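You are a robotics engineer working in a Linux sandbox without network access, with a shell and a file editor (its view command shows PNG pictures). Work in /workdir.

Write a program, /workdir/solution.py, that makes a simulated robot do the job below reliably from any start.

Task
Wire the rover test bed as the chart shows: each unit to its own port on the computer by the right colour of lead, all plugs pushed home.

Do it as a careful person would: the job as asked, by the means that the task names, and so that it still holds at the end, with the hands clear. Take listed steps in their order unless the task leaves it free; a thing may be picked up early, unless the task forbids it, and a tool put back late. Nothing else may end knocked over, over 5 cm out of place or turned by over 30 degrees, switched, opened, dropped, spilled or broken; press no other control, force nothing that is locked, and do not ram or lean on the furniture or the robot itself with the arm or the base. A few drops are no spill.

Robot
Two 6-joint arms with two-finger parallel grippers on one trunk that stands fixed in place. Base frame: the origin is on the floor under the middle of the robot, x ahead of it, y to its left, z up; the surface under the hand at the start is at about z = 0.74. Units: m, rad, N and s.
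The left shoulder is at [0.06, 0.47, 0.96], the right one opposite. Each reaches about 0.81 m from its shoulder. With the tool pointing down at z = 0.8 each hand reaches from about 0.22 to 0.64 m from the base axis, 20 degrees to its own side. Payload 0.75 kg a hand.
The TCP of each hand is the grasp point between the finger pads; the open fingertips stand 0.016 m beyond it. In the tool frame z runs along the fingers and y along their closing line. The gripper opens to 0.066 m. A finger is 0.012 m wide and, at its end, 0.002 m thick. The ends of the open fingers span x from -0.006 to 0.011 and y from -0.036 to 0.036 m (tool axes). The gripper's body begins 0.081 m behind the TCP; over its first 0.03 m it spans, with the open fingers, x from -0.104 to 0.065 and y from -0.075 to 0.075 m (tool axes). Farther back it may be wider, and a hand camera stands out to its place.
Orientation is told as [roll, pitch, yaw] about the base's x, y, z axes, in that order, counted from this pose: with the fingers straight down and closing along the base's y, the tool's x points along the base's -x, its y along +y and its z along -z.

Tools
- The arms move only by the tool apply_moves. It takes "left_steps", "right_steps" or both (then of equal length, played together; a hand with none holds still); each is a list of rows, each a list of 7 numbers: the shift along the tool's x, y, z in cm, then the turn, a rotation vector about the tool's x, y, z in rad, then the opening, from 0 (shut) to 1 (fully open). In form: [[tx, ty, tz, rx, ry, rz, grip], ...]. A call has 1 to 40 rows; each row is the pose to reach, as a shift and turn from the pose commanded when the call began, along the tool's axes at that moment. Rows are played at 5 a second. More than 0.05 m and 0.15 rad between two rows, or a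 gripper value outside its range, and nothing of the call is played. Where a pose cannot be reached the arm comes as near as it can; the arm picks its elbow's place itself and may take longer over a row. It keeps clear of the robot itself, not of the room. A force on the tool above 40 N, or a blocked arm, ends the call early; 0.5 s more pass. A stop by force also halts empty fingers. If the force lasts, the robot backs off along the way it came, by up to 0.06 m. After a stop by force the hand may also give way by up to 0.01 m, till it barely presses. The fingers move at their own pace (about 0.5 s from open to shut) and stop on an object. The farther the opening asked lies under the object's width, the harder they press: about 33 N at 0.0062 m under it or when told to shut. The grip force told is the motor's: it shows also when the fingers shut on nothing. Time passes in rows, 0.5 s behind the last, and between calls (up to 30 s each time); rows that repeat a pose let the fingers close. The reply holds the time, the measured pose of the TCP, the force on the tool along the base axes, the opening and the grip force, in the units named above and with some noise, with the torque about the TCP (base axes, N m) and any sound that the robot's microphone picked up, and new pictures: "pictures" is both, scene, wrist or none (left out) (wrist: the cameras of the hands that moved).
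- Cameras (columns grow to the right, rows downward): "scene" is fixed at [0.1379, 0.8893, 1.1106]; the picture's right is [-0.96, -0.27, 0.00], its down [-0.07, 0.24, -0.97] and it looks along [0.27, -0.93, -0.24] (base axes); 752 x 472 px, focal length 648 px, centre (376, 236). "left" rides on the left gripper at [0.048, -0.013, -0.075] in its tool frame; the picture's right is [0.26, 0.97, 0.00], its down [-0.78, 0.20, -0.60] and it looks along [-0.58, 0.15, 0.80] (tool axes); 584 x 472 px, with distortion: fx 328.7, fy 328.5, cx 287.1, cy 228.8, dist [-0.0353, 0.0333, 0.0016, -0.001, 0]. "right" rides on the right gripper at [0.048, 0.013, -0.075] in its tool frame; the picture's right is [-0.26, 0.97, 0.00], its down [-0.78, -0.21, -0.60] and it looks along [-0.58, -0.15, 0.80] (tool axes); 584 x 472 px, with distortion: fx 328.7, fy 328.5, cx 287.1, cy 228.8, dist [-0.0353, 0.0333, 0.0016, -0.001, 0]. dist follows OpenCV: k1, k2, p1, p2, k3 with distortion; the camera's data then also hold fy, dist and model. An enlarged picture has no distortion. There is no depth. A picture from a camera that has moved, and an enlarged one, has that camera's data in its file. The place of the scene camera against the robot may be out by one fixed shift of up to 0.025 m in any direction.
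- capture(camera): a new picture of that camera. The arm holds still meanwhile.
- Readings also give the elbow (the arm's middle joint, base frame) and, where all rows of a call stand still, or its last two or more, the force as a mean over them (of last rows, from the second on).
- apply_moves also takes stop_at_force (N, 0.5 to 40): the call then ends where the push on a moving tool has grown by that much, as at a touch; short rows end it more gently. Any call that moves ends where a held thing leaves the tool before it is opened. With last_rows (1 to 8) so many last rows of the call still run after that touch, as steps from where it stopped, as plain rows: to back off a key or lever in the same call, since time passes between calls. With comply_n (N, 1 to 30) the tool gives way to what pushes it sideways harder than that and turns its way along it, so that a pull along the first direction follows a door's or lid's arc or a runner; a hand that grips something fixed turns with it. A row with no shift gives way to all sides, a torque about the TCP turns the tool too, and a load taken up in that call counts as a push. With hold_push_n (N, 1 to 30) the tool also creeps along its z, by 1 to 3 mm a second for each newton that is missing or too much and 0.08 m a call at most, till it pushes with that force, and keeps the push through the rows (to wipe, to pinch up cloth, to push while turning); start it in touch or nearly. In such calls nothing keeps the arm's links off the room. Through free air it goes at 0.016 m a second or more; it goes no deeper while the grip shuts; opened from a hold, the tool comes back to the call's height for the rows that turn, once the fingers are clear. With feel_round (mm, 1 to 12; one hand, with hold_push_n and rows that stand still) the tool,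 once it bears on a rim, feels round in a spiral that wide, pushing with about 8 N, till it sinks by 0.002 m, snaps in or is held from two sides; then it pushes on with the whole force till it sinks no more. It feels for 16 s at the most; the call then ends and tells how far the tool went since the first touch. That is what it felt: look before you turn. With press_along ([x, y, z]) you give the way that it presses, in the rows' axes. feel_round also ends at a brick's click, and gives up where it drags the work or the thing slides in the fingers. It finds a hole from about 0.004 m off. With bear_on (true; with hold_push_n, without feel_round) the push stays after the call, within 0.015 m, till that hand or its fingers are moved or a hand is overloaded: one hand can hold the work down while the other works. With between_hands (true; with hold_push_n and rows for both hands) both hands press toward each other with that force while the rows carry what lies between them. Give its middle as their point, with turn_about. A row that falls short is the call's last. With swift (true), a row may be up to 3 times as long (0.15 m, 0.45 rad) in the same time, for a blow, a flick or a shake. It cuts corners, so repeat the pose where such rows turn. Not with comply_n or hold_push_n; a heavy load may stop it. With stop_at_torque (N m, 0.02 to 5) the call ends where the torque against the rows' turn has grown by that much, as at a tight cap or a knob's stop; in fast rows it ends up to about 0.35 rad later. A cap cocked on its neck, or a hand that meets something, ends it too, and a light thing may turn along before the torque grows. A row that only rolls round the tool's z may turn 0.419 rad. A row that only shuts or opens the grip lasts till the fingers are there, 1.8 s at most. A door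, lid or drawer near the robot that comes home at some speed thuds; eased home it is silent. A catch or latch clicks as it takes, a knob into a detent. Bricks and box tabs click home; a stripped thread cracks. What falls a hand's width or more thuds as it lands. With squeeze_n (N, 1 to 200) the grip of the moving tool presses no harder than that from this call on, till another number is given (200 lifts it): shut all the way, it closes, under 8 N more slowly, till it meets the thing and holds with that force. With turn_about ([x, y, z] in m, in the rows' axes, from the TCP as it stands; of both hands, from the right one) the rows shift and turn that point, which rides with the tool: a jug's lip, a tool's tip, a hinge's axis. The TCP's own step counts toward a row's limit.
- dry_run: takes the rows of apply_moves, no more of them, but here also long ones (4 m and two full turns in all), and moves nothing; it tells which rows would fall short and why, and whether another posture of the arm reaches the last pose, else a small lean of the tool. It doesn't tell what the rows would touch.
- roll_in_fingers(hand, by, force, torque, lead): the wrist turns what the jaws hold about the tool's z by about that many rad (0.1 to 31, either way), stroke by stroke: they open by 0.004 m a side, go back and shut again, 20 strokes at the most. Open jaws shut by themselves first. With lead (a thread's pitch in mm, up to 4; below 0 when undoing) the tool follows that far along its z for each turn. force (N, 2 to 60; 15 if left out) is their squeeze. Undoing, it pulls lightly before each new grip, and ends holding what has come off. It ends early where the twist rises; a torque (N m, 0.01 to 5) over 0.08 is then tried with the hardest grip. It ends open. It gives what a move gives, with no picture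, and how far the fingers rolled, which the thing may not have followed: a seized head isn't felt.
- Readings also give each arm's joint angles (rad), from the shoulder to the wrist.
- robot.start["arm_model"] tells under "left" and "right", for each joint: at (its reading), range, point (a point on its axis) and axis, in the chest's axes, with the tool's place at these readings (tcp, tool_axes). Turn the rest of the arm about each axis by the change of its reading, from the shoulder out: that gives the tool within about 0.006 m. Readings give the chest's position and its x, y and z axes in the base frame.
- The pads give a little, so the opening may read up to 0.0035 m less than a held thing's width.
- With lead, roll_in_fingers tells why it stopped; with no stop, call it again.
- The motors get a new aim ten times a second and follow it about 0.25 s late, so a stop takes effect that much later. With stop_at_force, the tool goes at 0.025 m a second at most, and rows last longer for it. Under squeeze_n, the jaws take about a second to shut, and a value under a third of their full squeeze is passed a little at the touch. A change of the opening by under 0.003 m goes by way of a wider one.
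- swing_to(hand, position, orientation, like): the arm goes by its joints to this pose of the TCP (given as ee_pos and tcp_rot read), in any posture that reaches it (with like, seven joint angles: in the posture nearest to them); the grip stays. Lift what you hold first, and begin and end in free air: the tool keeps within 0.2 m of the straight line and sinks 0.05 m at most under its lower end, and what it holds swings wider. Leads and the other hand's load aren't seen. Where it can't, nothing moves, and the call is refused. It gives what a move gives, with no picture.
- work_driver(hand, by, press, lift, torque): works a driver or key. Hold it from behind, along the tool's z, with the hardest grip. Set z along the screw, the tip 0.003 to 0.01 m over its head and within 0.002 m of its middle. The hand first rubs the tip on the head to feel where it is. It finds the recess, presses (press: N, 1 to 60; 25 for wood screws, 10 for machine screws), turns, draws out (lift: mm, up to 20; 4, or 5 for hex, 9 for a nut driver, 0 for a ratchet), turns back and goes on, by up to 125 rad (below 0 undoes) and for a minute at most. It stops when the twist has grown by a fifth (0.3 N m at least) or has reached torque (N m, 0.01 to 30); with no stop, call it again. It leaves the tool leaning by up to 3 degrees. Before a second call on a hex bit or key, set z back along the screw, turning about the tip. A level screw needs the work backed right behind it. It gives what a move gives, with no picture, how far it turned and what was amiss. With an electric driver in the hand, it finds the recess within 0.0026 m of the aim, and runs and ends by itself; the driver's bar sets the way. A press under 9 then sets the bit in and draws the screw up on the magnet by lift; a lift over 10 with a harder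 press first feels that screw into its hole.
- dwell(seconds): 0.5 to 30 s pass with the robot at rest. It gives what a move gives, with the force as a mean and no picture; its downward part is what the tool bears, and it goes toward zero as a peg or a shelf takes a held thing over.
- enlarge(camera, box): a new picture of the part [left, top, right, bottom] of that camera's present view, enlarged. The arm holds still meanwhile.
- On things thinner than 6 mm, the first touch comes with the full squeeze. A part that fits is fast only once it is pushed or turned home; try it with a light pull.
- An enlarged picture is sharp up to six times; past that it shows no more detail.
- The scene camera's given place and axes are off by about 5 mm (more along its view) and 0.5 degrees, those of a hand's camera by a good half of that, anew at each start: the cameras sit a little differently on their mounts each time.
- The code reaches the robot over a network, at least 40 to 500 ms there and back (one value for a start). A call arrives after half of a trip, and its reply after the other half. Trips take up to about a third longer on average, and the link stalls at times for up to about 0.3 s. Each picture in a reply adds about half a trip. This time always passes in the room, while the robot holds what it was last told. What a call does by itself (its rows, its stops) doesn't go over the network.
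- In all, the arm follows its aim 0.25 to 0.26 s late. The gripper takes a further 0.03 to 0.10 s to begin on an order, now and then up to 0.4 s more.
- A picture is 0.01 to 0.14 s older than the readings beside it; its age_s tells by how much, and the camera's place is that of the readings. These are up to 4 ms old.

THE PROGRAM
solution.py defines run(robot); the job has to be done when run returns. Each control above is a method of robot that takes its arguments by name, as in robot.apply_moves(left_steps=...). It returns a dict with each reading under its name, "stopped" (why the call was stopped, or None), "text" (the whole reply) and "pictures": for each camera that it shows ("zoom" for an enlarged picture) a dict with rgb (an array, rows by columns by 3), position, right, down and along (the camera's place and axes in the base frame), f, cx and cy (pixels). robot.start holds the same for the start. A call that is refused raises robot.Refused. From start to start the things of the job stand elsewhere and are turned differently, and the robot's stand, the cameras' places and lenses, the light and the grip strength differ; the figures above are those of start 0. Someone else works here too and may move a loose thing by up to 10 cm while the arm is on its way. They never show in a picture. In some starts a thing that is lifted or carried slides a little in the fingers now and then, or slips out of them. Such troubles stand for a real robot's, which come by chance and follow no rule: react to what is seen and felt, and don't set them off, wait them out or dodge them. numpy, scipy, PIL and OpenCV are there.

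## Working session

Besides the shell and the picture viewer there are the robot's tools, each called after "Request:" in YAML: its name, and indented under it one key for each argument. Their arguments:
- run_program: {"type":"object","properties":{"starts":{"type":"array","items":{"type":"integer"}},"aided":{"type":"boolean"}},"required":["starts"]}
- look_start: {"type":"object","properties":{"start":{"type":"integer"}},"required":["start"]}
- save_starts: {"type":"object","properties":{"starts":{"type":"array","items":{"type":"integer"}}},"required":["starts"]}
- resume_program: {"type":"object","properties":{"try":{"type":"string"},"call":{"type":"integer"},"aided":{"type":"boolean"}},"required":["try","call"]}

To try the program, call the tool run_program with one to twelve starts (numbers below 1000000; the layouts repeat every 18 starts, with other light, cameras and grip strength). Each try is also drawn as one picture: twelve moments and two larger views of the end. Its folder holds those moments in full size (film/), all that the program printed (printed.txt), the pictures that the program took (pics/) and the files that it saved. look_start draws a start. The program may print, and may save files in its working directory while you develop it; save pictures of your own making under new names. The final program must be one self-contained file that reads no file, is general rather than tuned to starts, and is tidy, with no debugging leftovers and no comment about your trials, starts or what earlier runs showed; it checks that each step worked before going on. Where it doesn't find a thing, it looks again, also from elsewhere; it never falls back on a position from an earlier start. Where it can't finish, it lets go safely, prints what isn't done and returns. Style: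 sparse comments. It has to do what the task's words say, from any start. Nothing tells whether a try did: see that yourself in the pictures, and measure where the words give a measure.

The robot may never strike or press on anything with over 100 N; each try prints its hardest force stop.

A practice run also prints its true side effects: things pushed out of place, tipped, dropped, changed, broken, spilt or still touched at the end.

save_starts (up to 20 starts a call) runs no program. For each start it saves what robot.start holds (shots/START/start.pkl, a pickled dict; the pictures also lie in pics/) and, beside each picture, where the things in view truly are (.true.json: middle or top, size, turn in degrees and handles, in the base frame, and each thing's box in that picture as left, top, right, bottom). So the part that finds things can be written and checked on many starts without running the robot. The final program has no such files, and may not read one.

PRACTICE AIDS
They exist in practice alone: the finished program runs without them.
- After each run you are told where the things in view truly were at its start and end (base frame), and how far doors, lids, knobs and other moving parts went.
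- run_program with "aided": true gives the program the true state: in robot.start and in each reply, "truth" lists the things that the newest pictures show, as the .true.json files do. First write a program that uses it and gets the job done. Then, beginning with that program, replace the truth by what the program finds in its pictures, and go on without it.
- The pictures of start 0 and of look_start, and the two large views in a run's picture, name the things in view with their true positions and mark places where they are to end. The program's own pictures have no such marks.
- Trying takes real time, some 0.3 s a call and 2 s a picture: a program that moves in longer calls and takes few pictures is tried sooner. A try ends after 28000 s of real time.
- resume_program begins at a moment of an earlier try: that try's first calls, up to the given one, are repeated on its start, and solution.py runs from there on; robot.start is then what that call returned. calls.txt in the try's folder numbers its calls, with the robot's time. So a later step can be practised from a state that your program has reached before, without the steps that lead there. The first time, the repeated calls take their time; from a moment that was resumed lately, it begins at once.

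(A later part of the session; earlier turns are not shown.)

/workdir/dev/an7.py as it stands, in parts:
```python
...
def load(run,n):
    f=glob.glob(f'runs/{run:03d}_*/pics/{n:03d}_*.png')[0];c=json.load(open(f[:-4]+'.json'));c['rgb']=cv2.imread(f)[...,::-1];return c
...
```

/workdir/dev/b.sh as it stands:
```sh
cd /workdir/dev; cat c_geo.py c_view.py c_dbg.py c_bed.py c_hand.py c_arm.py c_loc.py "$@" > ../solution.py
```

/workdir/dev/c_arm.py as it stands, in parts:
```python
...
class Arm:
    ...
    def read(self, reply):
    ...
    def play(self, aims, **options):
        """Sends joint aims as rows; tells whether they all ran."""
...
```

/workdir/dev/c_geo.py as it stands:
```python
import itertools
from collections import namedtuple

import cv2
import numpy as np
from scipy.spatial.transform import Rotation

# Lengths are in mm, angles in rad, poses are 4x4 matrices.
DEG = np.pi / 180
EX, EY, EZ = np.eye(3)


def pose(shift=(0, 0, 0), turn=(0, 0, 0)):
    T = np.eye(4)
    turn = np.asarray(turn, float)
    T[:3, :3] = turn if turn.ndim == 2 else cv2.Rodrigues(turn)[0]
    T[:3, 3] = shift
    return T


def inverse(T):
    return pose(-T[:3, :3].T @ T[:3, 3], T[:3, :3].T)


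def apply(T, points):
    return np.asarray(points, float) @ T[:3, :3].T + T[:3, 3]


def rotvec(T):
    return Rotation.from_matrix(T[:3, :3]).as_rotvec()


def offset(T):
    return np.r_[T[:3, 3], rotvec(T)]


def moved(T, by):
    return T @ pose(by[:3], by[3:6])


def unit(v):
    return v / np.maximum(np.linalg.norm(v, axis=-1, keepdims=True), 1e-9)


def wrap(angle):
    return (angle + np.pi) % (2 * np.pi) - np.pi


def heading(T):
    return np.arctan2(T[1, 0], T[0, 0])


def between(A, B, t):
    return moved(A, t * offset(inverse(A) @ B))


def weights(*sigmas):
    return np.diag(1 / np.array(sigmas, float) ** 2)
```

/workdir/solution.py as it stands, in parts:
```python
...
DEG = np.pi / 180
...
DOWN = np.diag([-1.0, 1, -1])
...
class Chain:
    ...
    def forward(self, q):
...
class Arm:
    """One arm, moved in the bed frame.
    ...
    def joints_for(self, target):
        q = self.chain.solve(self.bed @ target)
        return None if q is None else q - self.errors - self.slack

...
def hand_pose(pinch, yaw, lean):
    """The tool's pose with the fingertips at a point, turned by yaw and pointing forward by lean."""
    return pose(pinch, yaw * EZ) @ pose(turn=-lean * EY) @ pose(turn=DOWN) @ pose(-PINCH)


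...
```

```bash
cd /workdir; python3 -c "
import pickle,numpy as np
for t,a,q,f,tm in pickle.load(open('runs/008_start1/log.pkl','rb')):print(t,int(round(a.sum())),'|',*q.round(1),'|',*f[[0,4,5]].round(2))
"
```

```text
go 0 | 4.7 -11.4 -2.0 15.4 -0.3 -13.9 | -0.43 0.15 0.01
dwell 0 | 4.2 -11.2 -1.1 15.4 -1.7 -13.1 | -0.59 0.32 0.06
dwell 0 | 4.1 -10.8 -1.0 15.6 -1.6 -13.1 | -0.28 0.13 0.05
dwell 0 | 4.2 -10.2 0.1 15.5 -2.3 -13.0 | -0.16 0.2 0.03
hold 0 | 4.0 -9.9 0.2 15.4 -2.2 -13.0 | -0.28 0.12 0.05
hold 0 | 3.9 -9.8 0.6 15.5 -2.1 -13.0 | -0.09 0.05 0.05
hold 0 | 3.8 -9.6 0.7 15.4 -2.0 -13.0 | 0.07 0.06 0.0
hold 0 | 3.2 -9.4 0.6 15.4 -2.0 -13.0 | -0.15 0.02 0.03
j5 4 | 3.0 -9.2 1.1 15.3 -2.4 -12.9 | -0.35 -0.33 0.06
j5 8 | 3.2 -7.8 0.9 9.3 -2.3 3.1 | -0.16 -0.03 -0.04
j5 12 | 3.2 -7.9 1.4 13.4 -2.1 0.1 | 0.38 -0.26 -0.05
j5 16 | 3.0 -7.6 1.4 6.2 -2.2 7.9 | 0.27 0.14 0.03
j5 20 | 2.9 -7.5 1.5 6.2 -2.1 7.9 | -0.1 0.1 0.02
j5 24 | 2.9 -7.5 1.5 8.2 -2.1 16.9 | -0.21 0.05 0.01
j5 28 | 2.7 -7.2 1.4 8.1 -2.2 16.9 | -0.19 -0.2 0.01
j5 32 | 3.0 -5.5 1.3 11.3 -2.2 22.0 | -0.01 -0.46 0.03
j5 36 | 2.8 -5.2 1.2 11.2 -2.4 22.0 | -0.04 -0.04 0.04
j5 40 | 2.9 -4.6 0.8 11.2 -2.2 22.0 | 0.26 -0.07 0.04
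j5 36 | 2.7 -4.7 0.9 11.2 -2.1 22.1 | -0.14 0.04 0.06
j5 32 | 2.8 -4.7 0.9 11.0 -2.1 23.9 | 0.27 -0.39 0.06
j5 28 | 2.6 -4.4 0.9 8.5 -2.4 24.0 | -0.14 -0.25 0.04
j5 24 | 2.6 -4.4 0.9 8.5 -2.4 24.0 | -0.14 -0.08 -0.03
j5 20 | 2.3 -4.6 1.2 8.5 -7.1 20.9 | -0.07 0.37 -0.09
j5 16 | 2.2 -4.4 1.3 8.4 -7.1 20.9 | 0.17 0.1 -0.13
j5 12 | 2.4 -4.7 1.5 13.4 2.0 6.8 | 0.31 -0.82 -0.07
j5 8 | 2.3 -4.6 1.3 13.3 1.9 6.8 | 0.42 -0.68 -0.05
j5 4 | 2.2 -4.3 0.7 13.5 2.0 -0.1 | 0.01 -0.45 -0.07
j5 0 | 2.2 -4.5 0.7 13.4 2.0 -6.1 | -0.05 -0.38 -0.05
dwell 0 | 2.1 -4.4 0.6 13.4 1.9 -6.1 | 0.13 -0.39 -0.06
dwell 0 | 2.0 -4.3 0.4 13.3 1.9 -6.1 | -0.1 -0.4 -0.04
j4 4 | 2.2 -3.9 0.4 11.5 1.8 -6.0 | 0.06 -0.04 -0.0
j4 8 | 2.1 -4.0 0.5 11.5 1.9 -6.0 | -0.12 -0.06 0.01
j4 12 | 2.1 -3.2 -0.3 9.4 13.5 -7.0 | 0.07 -0.36 0.0
j4 16 | 2.0 -3.1 -0.2 8.3 13.4 -7.1 | 0.2 -0.39 0.0
j4 20 | 2.2 -3.5 0.1 11.5 22.7 -6.0 | 0.18 -0.38 0.01
j4 24 | 2.0 -3.4 -0.0 9.5 22.7 -7.0 | -0.18 -0.08 0.01
j4 28 | 1.9 -3.4 0.6 8.5 21.1 -6.0 | -0.57 0.49 0.02
j4 32 | 1.8 -3.0 0.3 13.4 27.7 -6.1 | 0.02 0.28 0.08
j4 36 | 1.3 -3.4 0.6 6.3 32.1 -6.1 | -0.11 0.17 0.02
j4 40 | 1.4 -3.2 0.4 8.3 41.9 -6.0 | -0.03 0.0 0.08
j4 36 | 1.1 -2.4 0.4 11.1 38.7 -6.1 | -0.2 -0.17 0.0
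j4 32 | 1.1 -2.4 0.4 11.1 38.7 -6.1 | 0.08 -0.27 0.01
j4 28 | 1.5 -2.9 0.7 6.3 32.9 -0.1 | 0.47 -0.28 0.04
j4 24 | 1.4 -2.9 0.5 11.4 28.0 -6.0 | -0.07 -0.17 -0.04
j4 20 | 1.3 -2.9 0.1 13.2 27.8 -7.1 | -0.22 -0.58 -0.04
j4 16 | 1.7 -2.7 0.4 8.6 20.8 -3.9 | 0.33 -0.26 0.02
j4 12 | 1.6 -2.4 0.0 8.2 20.5 -2.1 | 0.17 -0.27 0.05
j4 8 | 2.0 -2.7 0.4 6.6 8.7 -2.0 | 0.03 0.23 0.05
j4 4 | 1.8 -2.6 0.3 8.4 8.7 -2.0 | -0.22 -0.38 0.04
j4 0 | 1.9 -2.7 0.2 9.3 8.7 -2.2 | -0.09 -0.57 0.0
dwell 0 | 1.9 -2.7 -0.0 9.4 8.5 -2.1 | -0.06 -0.72 0.03
dwell 0 | 1.8 -1.7 -1.4 9.4 9.1 -2.1 | 0.4 -0.91 0.02
j0 4 | 1.6 -1.7 -1.4 15.3 4.1 -7.2 | -0.06 -0.37 0.03
j0 8 | 1.4 -1.6 -1.5 15.2 4.0 -7.2 | 0.17 -0.31 -0.0
j0 12 | 5.4 -1.2 -1.9 15.6 3.6 -9.0 | 0.17 -0.29 -0.1
j0 16 | 7.8 -1.2 -2.2 15.2 3.7 -8.9 | -0.01 -0.23 -0.06
j0 20 | 13.7 -1.8 -1.5 11.6 4.1 -8.9 | 0.29 0.09 0.04
j0 24 | 18.3 -1.6 -1.1 6.5 -1.8 -6.1 | 0.43 0.26 0.0
j0 28 | 23.5 -1.1 -0.9 4.7 0.2 -0.0 | 0.28 0.04 0.05
j0 32 | 25.9 -1.4 0.4 4.3 -5.0 -0.1 | -0.25 0.69 0.07
j0 36 | 30.3 -1.6 0.3 11.5 4.0 -2.1 | 0.5 -0.35 -0.04
j0 40 | 36.1 -1.3 0.4 11.8 4.8 -2.0 | 0.22 -0.25 -0.06
j0 36 | 36.6 -1.2 0.3 11.5 4.9 -5.9 | -0.24 -0.01 -0.08
j0 32 | 36.3 -1.5 0.0 16.3 2.0 -7.0 | -0.14 -0.03 -0.1
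j0 28 | 33.4 -1.2 -0.1 18.6 1.6 -13.0 | 0.19 -0.13 -0.05
j0 24 | 32.7 -1.3 -0.1 2.3 -0.4 -2.1 | -0.26 0.31 0.01
j0 20 | 25.4 -1.5 0.9 2.7 -2.8 -2.0 | -0.53 0.43 -0.04
j0 16 | 19.3 -0.8 0.1 16.4 -2.5 -7.1 | -0.01 -0.03 -0.06
j0 12 | 16.5 -1.2 0.2 15.5 -2.4 -11.1 | -0.12 -0.02 -0.07
j0 8 | 14.6 -1.1 0.2 15.6 1.6 -11.1 | -0.48 0.05 -0.0
j0 4 | 10.6 -0.8 0.0 15.4 1.5 -11.0 | 0.04 -0.23 -0.01
j0 0 | 7.2 -0.8 0.1 15.4 3.6 -11.1 | -0.04 -0.37 -0.04
dwell 0 | 6.8 -0.7 -0.1 15.4 3.5 -11.0 | -0.25 -0.4 -0.01
dwell 0 | 6.7 -0.8 -0.3 15.4 3.5 -11.0 | 0.02 -0.36 -0.03
```

```bash
cd /workdir; cat > dev/an11.py <<'E'
import pickle,sys,time
sys.path.insert(0,'/workdir')
from solution import *
class R: start=pickle.load(open('/workdir/shots/1/start.pkl','rb'))
a=Arm(R,'left');q0 = a.joints_for(hand_pose((440, 200, 860), 0, 25 * DEG))
e=lambda T:(Rotation.from_matrix(T[:3,:3]@DOWN).as_euler('xyz')*1e3).round(1)
print(q0)
for t,c,q,f,tm in pickle.load(open('runs/008_start1/log.pkl','rb'))[7:]:
    if t=='dwell':continue
    A=a.chain.forward(q0+c/1e3)[0];B=a.chain.forward(q0+q/1e3)[0]
    print(t,*e(A),'|',*e(B),'|',*(B-A)[:3,3].round(1))
E
python3 dev/an11.py
```

```text
[ 0.74  0.32  1.85 -0.47  0.69  1.07]
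hold -0.0 -436.3 -0.0 | -12.6 -435.2 -1.6 | -1.8 -2.9 3.5
j5 -1.9 -436.3 4.4 | -12.4 -435.0 -1.7 | -1.9 -2.8 3.3
j5 -3.7 -436.3 8.8 | -14.8 -437.2 10.3 | -1.4 -2.4 3.0
j5 -5.6 -436.3 13.2 | -15.6 -434.5 10.3 | -1.9 -2.5 2.7
j5 -7.4 -436.3 17.7 | -14.4 -438.4 12.9 | -1.1 -2.0 2.9
j5 -9.3 -436.2 22.1 | -14.2 -438.2 12.9 | -1.1 -1.9 2.8
j5 -11.2 -436.2 26.5 | -19.6 -436.8 24.6 | -1.3 -2.0 2.7
j5 -13.0 -436.1 30.9 | -19.6 -436.8 24.7 | -1.3 -2.0 2.6
j5 -14.9 -436.1 35.3 | -22.8 -433.7 32.1 | -1.7 -2.2 1.7
j5 -16.8 -436.0 39.7 | -22.7 -433.7 32.1 | -1.7 -2.2 1.6
j5 -18.6 -436.0 44.1 | -22.4 -433.5 32.0 | -1.6 -2.2 1.4
j5 -16.8 -436.0 39.7 | -22.3 -433.4 32.3 | -1.6 -2.1 1.4
j5 -14.9 -436.1 35.3 | -23.0 -433.5 34.0 | -1.6 -2.1 1.4
j5 -13.0 -436.1 30.9 | -21.6 -434.9 32.2 | -1.3 -2.0 1.4
j5 -11.2 -436.2 26.5 | -21.6 -434.9 32.2 | -1.3 -2.0 1.4
j5 -9.3 -436.2 22.1 | -24.1 -437.1 29.0 | -0.9 -2.6 1.6
j5 -7.4 -436.3 17.7 | -23.9 -436.9 29.0 | -0.9 -2.5 1.5
j5 -5.6 -436.3 13.2 | -12.7 -430.1 17.5 | -2.3 -1.3 1.0
j5 -3.7 -436.3 8.8 | -12.8 -430.3 17.5 | -2.2 -1.3 1.0
j5 -1.9 -436.3 4.4 | -9.8 -430.4 10.2 | -2.1 -1.4 1.0
j5 -0.0 -436.3 -0.0 | -7.2 -430.6 3.6 | -2.0 -1.4 1.1
j4 3.5 -434.4 0.0 | -5.9 -431.6 2.0 | -1.4 -2.1 1.2
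j4 7.0 -432.5 0.0 | -5.8 -431.5 2.1 | -1.1 -2.7 1.4
j4 10.5 -430.5 0.0 | 6.1 -427.1 -0.7 | -1.4 -1.4 1.0
j4 14.0 -428.6 0.0 | 6.9 -427.6 -1.7 | -0.9 -2.0 1.2
j4 17.5 -426.7 0.1 | 12.3 -421.3 2.0 | -1.8 -1.3 0.9
j4 21.0 -424.7 0.1 | 14.1 -422.5 -0.5 | -1.2 -1.8 1.2
j4 24.4 -422.8 0.2 | 13.4 -423.3 -0.3 | -0.7 -2.5 1.2
j4 27.9 -420.9 0.2 | 16.1 -417.3 3.7 | -1.4 -2.4 0.8
j4 31.4 -418.9 0.3 | 24.4 -419.2 -1.6 | -0.6 -1.6 1.2
j4 34.9 -417.0 0.3 | 31.6 -413.2 0.2 | -1.3 -0.8 0.8
j4 31.4 -418.9 0.3 | 27.6 -412.7 2.5 | -1.6 -0.7 0.3
j4 27.9 -420.9 0.2 | 27.6 -412.7 2.5 | -2.0 -0.0 0.2
j4 24.4 -422.8 0.2 | 22.9 -418.5 4.6 | -1.5 -0.1 0.6
j4 21.0 -424.7 0.1 | 17.7 -418.0 2.5 | -1.9 -0.6 0.5
j4 17.5 -426.7 0.1 | 16.7 -417.4 2.9 | -2.3 -0.1 0.3
j4 14.0 -428.6 0.0 | 12.5 -423.1 2.0 | -1.7 -0.4 0.5
j4 10.5 -430.5 0.0 | 11.6 -423.5 3.8 | -1.9 0.2 0.4
j4 7.0 -432.5 0.0 | 2.5 -430.1 2.1 | -1.2 -1.1 0.8
j4 3.5 -434.4 0.0 | 1.2 -429.1 3.8 | -1.7 -0.5 0.5
j4 -0.0 -436.3 -0.0 | 0.6 -428.7 4.3 | -2.1 0.1 0.4
j0 -0.0 -436.3 -4.0 | -5.5 -428.0 4.4 | -0.8 0.3 0.3
j0 -0.0 -436.3 -8.0 | -5.6 -428.1 4.5 | 0.4 1.8 0.3
j0 -0.0 -436.3 -12.0 | -5.4 -428.1 -1.1 | 0.5 1.6 0.3
j0 -0.0 -436.3 -16.0 | -5.3 -428.5 -3.7 | 1.0 2.2 0.4
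j0 -0.0 -436.3 -20.0 | -2.6 -430.4 -12.7 | 0.7 1.9 0.6
j0 -0.0 -436.3 -24.0 | -5.1 -435.5 -18.6 | 1.5 1.0 0.8
j0 -0.0 -436.3 -28.0 | -4.4 -435.1 -18.9 | 1.1 1.1 0.5
j0 -0.0 -436.3 -32.0 | -8.0 -437.1 -22.1 | 1.7 1.1 0.5
j0 -0.0 -436.3 -36.0 | -4.1 -428.9 -22.5 | 0.1 2.1 -0.1
j0 -0.0 -436.3 -40.0 | -3.4 -428.0 -28.1 | -0.5 1.6 -0.3
j0 -0.0 -436.3 -36.0 | -1.3 -428.2 -33.1 | -1.7 -0.0 -0.3
j0 -0.0 -436.3 -32.0 | -7.0 -427.3 -29.9 | -3.0 -2.3 -0.2
j0 -0.0 -436.3 -28.0 | -5.9 -426.1 -31.6 | -3.5 -2.9 -0.3
j0 -0.0 -436.3 -24.0 | -2.0 -436.3 -32.6 | -2.5 -3.5 0.6
j0 -0.0 -436.3 -20.0 | -3.8 -436.7 -25.1 | -1.7 -2.5 0.4
j0 -0.0 -436.3 -16.0 | -10.3 -428.9 -13.1 | -2.3 -2.7 -0.3
j0 -0.0 -436.3 -12.0 | -8.1 -429.6 -15.3 | -2.6 -3.1 -0.1
j0 -0.0 -436.3 -8.0 | -4.6 -427.5 -13.3 | -3.5 -3.2 -0.3
j0 -0.0 -436.3 -4.0 | -4.4 -427.6 -9.4 | -3.5 -3.2 -0.4
j0 -0.0 -436.3 -0.0 | -2.6 -426.5 -6.2 | -3.8 -3.1 -0.5
```

```bash
cd /workdir; cat > dev/x2.py <<'E'
def run(robot):
    a = Arm(robot, "left")
    def to(T, n, h=1):
        q = a.joints_for(T); a.play(list(np.linspace(a.aim_q, q, n + 1)[1:]) + [q] * h)
    T0 = pose((440, 200, 860), Rotation.from_euler("xyz", [0, -.44, 0]).as_matrix() @ DOWN)
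    to(T0, 20)
    to(pose(10 * EX) @ T0, 4)
    o = []
    for k in range(1, 20):
        to(pose((10 + k * .2) * EX) @ T0, 1); o.append(round(a.reply["left_ee_pos"][0] * 1e3, 1))
    print(o); o = []
    for k in range(10, 40, 2):
        to(pose((454, 200, 860), Rotation.from_euler("xyz", [0, -.44, k / 1e3]).as_matrix() @ DOWN), 1); o.append(a.reply["left_tcp_rot"][2])
    print(o)
    for ax in (EX, EY, EZ):
        for s in (1, -1, 1, -1):
            to(pose(25 * s * ax) @ T0, 6); e = (a.aim_q - a.q) * 1e3
            a.read(robot.dwell(seconds=2)); print(e.round(1), ((a.aim_q - a.q) * 1e3 - e).round(1))
E
sh dev/b.sh x2.py
```

```text
(no output)
```

Request:
run_program:
  starts: [1,2]
  aided: true

```text
start 1: the program ran to its end; ended at 93 s after 60 calls; force stops 0; side effects: none; picture: runs/009_start1/film.png
truly, at the start (base frame, m): blue lead middle [0.299, -0.107, 0.744]; blue plug middle [0.361, -0.003, 0.747], turned -61.0 degrees; blue plug middle [0.421, -0.119, 0.747], turned -65.0 degrees; red lead middle [0.305, 0.34, 0.743]; red plug middle [0.425, 0.344, 0.747], turned -121.0 degrees; red plug middle [0.358, 0.233, 0.747], turned -121.0 degrees; green lead middle [0.334, -0.118, 0.743]; green plug middle [0.441, -0.055, 0.747], turned -92.0 degrees; green plug middle [0.425, -0.187, 0.747], turned -88.0 degrees; yellow lead middle [0.334, 0.144, 0.743]; yellow plug middle [0.425, 0.23, 0.747], turned -83.0 degrees; yellow plug middle [0.44, 0.1, 0.747], turned -83.0 degrees
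truly, at the end (base frame, m): blue lead middle [0.299, -0.107, 0.744]; blue plug middle [0.361, -0.003, 0.747], turned -61.0 degrees; blue plug middle [0.421, -0.119, 0.747], turned -65.0 degrees; red lead middle [0.305, 0.34, 0.743]; red plug middle [0.425, 0.344, 0.747], turned -121.0 degrees; red plug middle [0.358, 0.233, 0.747], turned -121.0 degrees; green lead middle [0.334, -0.118, 0.743]; green plug middle [0.441, -0.055, 0.747], turned -92.0 degrees; green plug middle [0.425, -0.187, 0.747], turned -88.0 degrees; yellow lead middle [0.334, 0.144, 0.743]; yellow plug middle [0.425, 0.23, 0.747], turned -83.0 degrees; yellow plug middle [0.44, 0.1, 0.747], turned -83.0 degrees; wiring chart middle [0.78, 0.074, 0.873], turned -83.0 degrees
[445.7, 445.9, 446.3, 446.4, 446.6, 446.8, 447.7, 447.9, 448.1, 448.0, 448.2, 448.3, 448.5, 448.6, 448.8, 449.1, 449.9, 450.1, 450.2]
[0.002, 0.002, 0.002, 0.009, 0.009, 0.009, 0.009, 0.019, 0.019, 0.021, 0.023, 0.023, 0.024, 0.024, 0.028]
[ -4.2   6.1  -5.7 -19.7  -4.6   8.3] [ 0.4 -0.4  1.7 -0.1 -0.   0.9]
[  8.3 -18.4  16.2 -23.2  -4.8  21.1] [-0.6  0.7 -0.6 -0.  -0.3 -0.1]
[ -3.3   4.   -1.9 -20.1  -1.1   9.2] [ 0.5 -0.4  1.1  0.2  0.4  0.1]
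[  8.2 -17.7  13.1 -21.3  -3.5  20. ] [-0.5  1.2 -1.4  0.1  0.4 -0.1]
[ -4.8 -11.7   5.7 -20.1  -4.7   9.4] [ 0.9  0.7 -0.7 -0.2  1.5  0.1]
[  6.6   6.9  -4.7 -17.7  -1.9  17. ] [-0.8 -1.6  1.6  0.2 -0.1 -2. ]
[ -3.7 -15.5   7.6 -22.2  -1.5   7.4] [ 0.6  0.9 -1.5  0.2  2.   0. ]
[  8.1   8.3  -7.8 -15.6   0.6  18.7] [-0.5 -0.8  1.8 -0.2 -0.4 -0. ]
[ -3.8 -19.4  11.6 -15.5   1.1   6. ] [ 0.6  0.8 -1.2 -0.6  0.2  0.1]
[ -3.    1.9  14.  -12.9  -7.4  12.3] [ 0.  -0.6 -1.1  0.1  0.2 -0.1]
[ -3.  -19.3  -4.7  -6.4  -2.   -3. ] [-0.1  1.1  1.8 -0.  -0.4 -0. ]
[ -2.4   4.   12.2 -14.5  -6.4  14.5] [-0.6 -0.8 -1.1  1.7  0.4 -0.3]

start 2: the program ran to its end; ended at 94 s after 60 calls; force stops 0; side effects: none; picture: runs/009_start2/film.png
truly, at the start (base frame, m): blue lead middle [0.281, -0.103, 0.743]; blue plug middle [0.398, -0.073, 0.747], turned -108.0 degrees; blue plug middle [0.358, -0.197, 0.747], turned -108.0 degrees; red lead middle [0.341, 0.311, 0.743]; red plug middle [0.457, 0.343, 0.747], turned -108.0 degrees; red plug middle [0.417, 0.219, 0.747], turned -108.0 degrees; green lead middle [0.344, -0.332, 0.743]; green plug middle [0.461, -0.315, 0.747], turned -115.0 degrees; green plug middle [0.408, -0.433, 0.747], turned -115.0 degrees; yellow lead middle [0.275, 0.071, 0.743]; yellow plug middle [0.353, 0.162, 0.747], turned -73.0 degrees; yellow plug middle [0.39, 0.038, 0.747], turned -73.0 degrees; wiring chart middle [0.737, -0.012, 0.873], turned -84.0 degrees
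truly, at the end (base frame, m): blue lead middle [0.281, -0.103, 0.743]; blue plug middle [0.398, -0.073, 0.747], turned -108.0 degrees; blue plug middle [0.358, -0.197, 0.747], turned -108.0 degrees; red lead middle [0.341, 0.311, 0.743]; red plug middle [0.457, 0.343, 0.747], turned -108.0 degrees; red plug middle [0.417, 0.219, 0.747], turned -108.0 degrees; green lead middle [0.344, -0.332, 0.743]; green plug middle [0.461, -0.315, 0.747], turned -115.0 degrees; green plug middle [0.408, -0.433, 0.747], turned -115.0 degrees; yellow lead middle [0.275, 0.071, 0.743]; yellow plug middle [0.353, 0.162, 0.747], turned -73.0 degrees; yellow plug middle [0.39, 0.038, 0.747], turned -73.0 degrees; wiring chart middle [0.737, -0.012, 0.873], turned -84.0 degrees
[446.7, 446.8, 446.9, 447.0, 447.6, 447.8, 448.0, 448.1, 448.3, 448.4, 448.8, 448.9, 449.1, 449.8, 450.2, 450.4, 450.6, 450.8, 450.9]
[0.003, 0.003, 0.003, 0.016, 0.014, 0.014, 0.019, 0.019, 0.019, 0.019, 0.034, 0.034, 0.034, 0.038, 0.038]
[-5.9  6.2 -7.  -4.  -0.9 -9.8] [ 0.6 -0.3  0.7  1.4  1.6 -0.1]
[  6.9 -14.    9.3 -11.6  -1.9  14.5] [-0.8  0.6 -0.9  2.1 -0.2 -0.1]
[-4.3  6.1 -7.2 -8.   2.1  2.3] [ 0.3 -0.5  2.8 -1.2 -1.4  2. ]
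[  7.  -12.5   7.7 -11.6  -2.1  14.5] [-0.3  0.9 -1.2  0.   0.2 -0. ]
[ -3.7  -8.7   1.8 -10.6  -2.9   6.5] [0.2 0.4 0.3 0.2 0.  0. ]
[ 5.2  5.9 -3.8 -6.9  0.  13.1] [-0.4 -0.5  1.6 -0.2 -0.1  0. ]
[ -2.4 -15.   10.2 -13.8  -2.5   7.4] [ 0.2  1.1 -1.4  0.1  0.2  0. ]
[ 3.6  7.2 -8.2 -4.9  2.6 10. ] [-0.2 -0.4  1.4 -0.2 -0.1  0. ]
[ -5.7 -15.7  11.3  -8.5  -0.9   3.1] [ 0.4  0.6 -0.6  0.1 -0.5  0. ]
[ -2.6   8.2   8.3 -15.   -4.7  16.5] [ 0.  -0.7 -0.5 -0.2 -0.1 -0. ]
[ -1.9 -13.4  -6.4  -8.3   0.5   3.2] [ 0.1  1.4  1.2 -0.   0.3 -0. ]
[ -1.8   6.3  10.4 -13.   -2.9  14.4] [ 0.  -0.5 -0.8 -0.1 -0.2 -0. ]
```

```bash
cd /workdir; ls; ls dev runs; wc -l dev/*.py; cat dev/b.sh; cat dev/c_geo.py dev/c_view.py dev/c_dbg.py
```

```text
dev
pics
runs
shots
solution.py
start0
view
dev:
L.py
an1.py
an10.py
an11.py
an2.py
an3.py
an4.py
an5.py
an6.py
an7.py
an8.py
an9.py
b.sh
ba0.pkl
ba1.pkl
base.py
beds.pkl
c_arm.py
c_bed.py
c_dbg.py
c_geo.py
c_hand.py
c_loc.py
c_view.py
kin.py
lib0.py
lst.py
m.py
mont.py
p.py
t1.py
x1.py
x2.py

runs:
002_start12
003_start0
004_start0
005_start1
006_start1
007_start1
008_start1
009_start1
009_start2
   53 dev/L.py
   12 dev/an1.py
   10 dev/an10.py
   11 dev/an11.py
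   20 dev/an2.py
   22 dev/an3.py
   18 dev/an4.py
   28 dev/an5.py
   14 dev/an6.py
   38 dev/an7.py
   77 dev/an8.py
   30 dev/an9.py
    9 dev/base.py
  224 dev/c_arm.py
   80 dev/c_bed.py
   27 dev/c_dbg.py
   60 dev/c_geo.py
   33 dev/c_hand.py
   60 dev/c_loc.py
  167 dev/c_view.py
   22 dev/kin.py
   31 dev/lib0.py
    9 dev/lst.py
   17 dev/m.py
   13 dev/mont.py
   14 dev/p.py
   26 dev/t1.py
   36 dev/x1.py
   18 dev/x2.py
 1179 total
cd /workdir/dev; cat c_geo.py c_view.py c_dbg.py c_bed.py c_hand.py c_arm.py c_loc.py "$@" > ../solution.py
import itertools
from collections import namedtuple

import cv2
import numpy as np
from scipy.spatial.transform import Rotation

# Lengths are in mm, angles in rad, poses are 4x4 matrices.
DEG = np.pi / 180
EX, EY, EZ = np.eye(3)


def pose(shift=(0, 0, 0), turn=(0, 0, 0)):
    T = np.eye(4)
    turn = np.asarray(turn, float)
    T[:3, :3] = turn if turn.ndim == 2 else cv2.Rodrigues(turn)[0]
    T[:3, 3] = shift
    return T


def inverse(T):
    return pose(-T[:3, :3].T @ T[:3, 3], T[:3, :3].T)


def apply(T, points):
    return np.asarray(points, float) @ T[:3, :3].T + T[:3, 3]


def rotvec(T):
    return Rotation.from_matrix(T[:3, :3]).as_rotvec()


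def offset(T):
    return np.r_[T[:3, 3], rotvec(T)]


def moved(T, by):
    return T @ pose(by[:3], by[3:6])


def unit(v):
    return v / np.maximum(np.linalg.norm(v, axis=-1, keepdims=True), 1e-9)


def wrap(angle):
    return (angle + np.pi) % (2 * np.pi) - np.pi


def heading(T):
    return np.arctan2(T[1, 0], T[0, 0])


def between(A, B, t):
    return moved(A, t * offset(inverse(A) @ B))


def weights(*sigmas):
    return np.diag(1 / np.array(sigmas, float) ** 2)


class View:
    """A picture without distortion."""

    def __init__(self, picture):
        self.f = float(picture["f"])
        self.centre = np.array([picture["cx"], picture["cy"]], float)
        rgb = np.ascontiguousarray(picture["rgb"])
        self.size = np.array(rgb.shape[1::-1])
        if picture.get("dist") is not None:
            ideal = np.array([[self.f, 0, self.centre[0]], [0, self.f, self.centre[1]], [0, 0, 1]])
            real = ideal.copy()
            real[1, 1] = picture.get("fy", self.f)
            maps = cv2.initUndistortRectifyMap(real, np.array(picture["dist"], float), None, ideal,
                                               tuple(self.size.tolist()), cv2.CV_32FC1)
            rgb = cv2.remap(rgb, *maps, cv2.INTER_CUBIC, borderMode=cv2.BORDER_REPLICATE)
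        self.rgb = cv2.GaussianBlur(rgb.astype(np.float32), (0, 0), 0.6)
        self.grey = np.log(self.rgb.mean(2) + 15)
        dots = self.rgb[::4, ::4].reshape(-1, 3) + 1
        plain = dots.min(1) * (dots.min(1) > 0.68 * dots.max(1))
        self.white = np.median(dots[plain >= np.quantile(plain, 0.75)], 0)
        self.tone = self.rgb / self.white

    def tint(self, colour):
        """How much of a lead's colour each pixel holds: about 1 on the lead, 0 on grey."""
        r, g, b = np.moveaxis(self.tone, 2, 0)
        excess = {"red": lambda: (r - np.maximum(1.5 * g - 0.5 * b, b)) / 0.7,
                  "yellow": lambda: (np.minimum(r, g) - b - 0.5 * np.abs(r - g)) / 0.5,
                  "green": lambda: (g - np.maximum(r, 0.3 * r + 0.7 * b)) / 0.5,
                  "blue": lambda: (b - np.maximum(r, 0.3 * r + 0.7 * g)) / 0.55}[colour]()
        return np.clip(excess / (self.tone.max(2) + 0.06), 0, None)

    def project(self, points):
        return points[..., :2] / np.maximum(points[..., 2:], 5.0) * self.f + self.centre

    def rays(self, pixels):
        flat = (np.asarray(pixels, float) - self.centre) / self.f
        return np.concatenate([flat, np.ones_like(flat[..., :1])], -1)

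    def inside(self, pixels, margin=3):
        return ((pixels >= margin) & (pixels <= self.size - 1 - margin)).all(-1)


def sample(image, pixels):
    flat = np.clip(pixels, -9999, 9999).reshape(-1, 2).astype(np.float32)
    grid = np.pad(flat, ((0, 1024 - len(flat) % 1024), (0, 0))).reshape(-1, 1024, 2)
    values = cv2.remap(image, grid, None, cv2.INTER_LINEAR, borderMode=cv2.BORDER_REPLICATE)
    return values.reshape((-1,) + image.shape[2:])[:len(flat)].reshape(pixels.shape[:-1] + image.shape[2:])


# An outline has one row per edge point: place, direction of the edge, direction to its brighter side, kind.
STEP, LINE, EITHER = 0, 1, 2


def segment(a, b, bright, kind=STEP, spacing=1.5):
    a, b = np.array(a, float), np.array(b, float)
    n = max(2, int(np.linalg.norm(b - a) / spacing))
    places = a + (np.arange(n)[:, None] + 0.5) / n * (b - a)
    return np.c_[places, np.tile(np.r_[unit(b - a), bright, kind], (n, 1))]


def in_picture(view, T, outline):
    points = apply(T, outline[:, :3])
    plane = np.cross(points, outline[:, 3:6] @ T[:3, :3].T)
    side = np.sign((plane * (outline[:, 6:9] @ T[:3, :3].T)).sum(1, keepdims=True))
    return points, view.project(points), unit(plane[:, :2] * side)


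def find_edges(image, pixels, normals, kinds, reach, least):
    """Distance along each normal to the best edge within reach, and that edge's weight."""
    span = int(np.ceil(np.max(reach))) + 3
    steps = np.arange(-span, span + 1)
    across = normals[:, ::-1] * [1, -1]
    grid = pixels[:, None] + steps[:, None] * normals[:, None]
    profile = np.mean([sample(image, grid + k * across[:, None]) for k in (-2, -1, 0, 1, 2)], 0)
    slope = (profile[:, 3:-1] - profile[:, 1:-3]) * 0.6 + (profile[:, 4:] - profile[:, :-4]) * 0.3
    dip = (profile[:, 4:] + profile[:, :-4]) / 2 - profile[:, 2:-2]
    kinds = kinds[:, None]
    answer = np.where(kinds == STEP, slope, np.where(kinds == LINE, dip, np.abs(slope)))
    steps, mid = steps[3:-3], answer[:, 1:-1]
    peak = (mid >= answer[:, 2:]) & (mid > answer[:, :-2]) & (mid > least)
    near = np.exp(-(steps / np.reshape(reach, (-1, 1))) ** 2)
    best = np.argmax(peak * mid * near, 1)
    row = np.arange(len(best))
    a, b, c = (answer[row, best + k] for k in range(3))
    distance = steps[best] + np.clip(0.5 * (a - c) / np.minimum(a - 2 * b + c, -1e-9), -1, 1)
    return distance, peak[row, best] * np.clip(b / (3 * least), 0, 1)


def edge_jacobian(view, T, outline, points, normals):
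    slope = np.c_[normals, -(normals * points[:, :2]).sum(1) / points[:, 2]] * view.f / points[:, 2:]
    slope = slope @ T[:3, :3]
    return np.c_[slope, np.cross(outline[:, :3], slope)]


def box_outline(eye, low, high, radius, spacing, kind=STEP):
    """The straight parts of a rounded box's silhouette, brighter side outward."""
    middle, half = np.add(low, high) / 2, np.subtract(high, low) / 2 - radius
    rows = [np.zeros((0, 10))]
    for k, a, b, way in itertools.product(range(3), (1, -1), (1, -1), (1, -1)):
        along, u, v = np.roll(np.eye(3), -k, 0) * [[1], [a], [b]]
        core = middle + (u + v) * half
        to_eye = np.array([u, v]) @ (eye - core)
        angle = np.arctan2(to_eye[1], to_eye[0]) + way * np.arccos(radius / max(radius, np.linalg.norm(to_eye)))
        if min(np.cos(angle), np.sin(angle)) >= 0:
            out = u * np.cos(angle) + v * np.sin(angle)
            rim = core + out * radius
            rows.append(segment(rim - along * half, rim + along * half, out, kind, spacing))
    return np.vstack(rows)


def through_box(starts, end, low, high):
    """Which of the straight ways from starts to end pass through the box."""
    way = end - starts
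    way = np.where(np.abs(way) < 1e-9, 1e-9, way)
    a, b = (np.array(low) - starts) / way, (np.array(high) - starts) / way
    return np.minimum(a, b).max(-1).clip(0) < np.maximum(a, b).min(-1).clip(None, 1)


class Fit:
    """A model's pose in the camera frame, found by drawing its outline onto the edges of a picture."""

    def __init__(self, view, image, free, outline_from, start, prior, stiffness, reaches, least):
        T = start
        for reach in reaches:
            outline = outline_from(inverse(T)[:3, 3], reach)
            points, pixels, normals = in_picture(view, T, outline)
            shown = view.inside(pixels) & (points[:, 2] > 30) & (sample(free, pixels) > 0.5)
            self.pose, self.outline, self.matched = T, outline[shown], np.zeros(shown.sum(), bool)
            if shown.sum() < 8:
                break
            points, pixels, normals = points[shown], pixels[shown], normals[shown]
            distance, strength = find_edges(image, pixels, normals, self.outline[:, 9], reach, least)
            J = edge_jacobian(view, T, self.outline, points, normals)
            noise = 0.6 + 0.12 * view.f / points[:, 2]
            pull, step = stiffness @ offset(inverse(T) @ prior), np.zeros(6)
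            for scale in (1, 0.6, 0.4, 0.3, 0.25, 0.25):
                w = strength / (1 + ((distance - J @ step) / (scale * reach)) ** 2) / noise ** 2
                self.information = J.T @ (w[:, None] * J)
                step = np.linalg.solve(self.information + stiffness, J.T @ (w * distance) + pull)
            self.matched = (strength > 0) & (np.abs(distance - J @ step) < 0.6 + noise)
            self.pose = T = moved(T, step)
        self.count = int(self.matched.sum())
        self.share = self.count / max(1, len(self.matched))


def best_shift(view, image, free, outline, starts, span, blur):
    """The pose, among starts shifted across the view by up to span, whose outline lies best on edges."""
    slope = np.dstack(np.gradient(cv2.GaussianBlur(image, (0, 0), blur))[::-1]) * free[..., None]
    slope /= np.linalg.norm(slope, axis=2, keepdims=True) + 0.06 / blur
    slope[[0, -1]] = slope[:, [0, -1]] = 0
    best = -np.inf, starts[0]
    for T in starts:
        points, pixels, normals = in_picture(view, T, outline)
        use = np.flatnonzero(view.inside(pixels, -20) & (points[:, 2] > 30) & (outline[:, 9] != LINE))
        if len(use) < 8:
            continue
        use = use[::1 + len(use) // 250]
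        step = blur * np.median(points[use, 2]) / view.f
        n = int(np.ceil(span / step))
        shifts = np.mgrid[-n:n + 1, -n:n + 1, :1].reshape(3, -1).T * step
        answer = (sample(slope, view.project(points[use] + shifts[:, None])) * normals[use]).sum(2)
        score = np.where(outline[use, 9] == EITHER, np.abs(answer), answer).mean(1)
        if score.max() > best[0]:
            best = score.max(), pose(shifts[score.argmax()]) @ T
    return best[1]


import pickle, os
np.set_printoptions(precision=2, suppress=True, linewidth=200)
COUNT = [0]
def fmt(a):
    return f"{a:.2f}" if isinstance(a, (float, np.floating)) else str(a)
def trace(*a, view=None, fits=(), data=None):
    tag = ""
    if view is not None:
        COUNT[0] += 1
        tag = f"#{COUNT[0]}"
        os.makedirs("dbg", exist_ok=True)
        im = (255 * (view.rgb[..., ::-1].clip(0) / 255) ** .7).astype("u1").copy()
        im[view.free < .5] //= 2
        for f in fits:
            for x, m in zip(np.clip(view.project(apply(f.pose, f.outline[:, :3])), -999, 9999), f.matched):
                cv2.circle(im, tuple((x * 8).astype(int).tolist()), 8, (255, 255, 0) if m else (255, 0, 255), -1, 16, 3)
        cv2.imwrite(f"dbg/{COUNT[0]:03d}.jpg", im[::-1, ::-1], [1, 88])
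        if data is not None:
            pickle.dump(dict(data, poses=[f.pose for f in fits], raw=view.raw, free=np.packbits(view.free > .5)), open(f"dbg/{COUNT[0]:03d}.pkl", "wb"))
    print(tag, *[fmt(x) for x in a])
_init = View.__init__
def _new(self, picture):
    _init(self, picture)
    self.raw = dict(picture, rgb=cv2.imencode(".png", np.ascontiguousarray(picture["rgb"]))[1])
View.__init__ = _new
```

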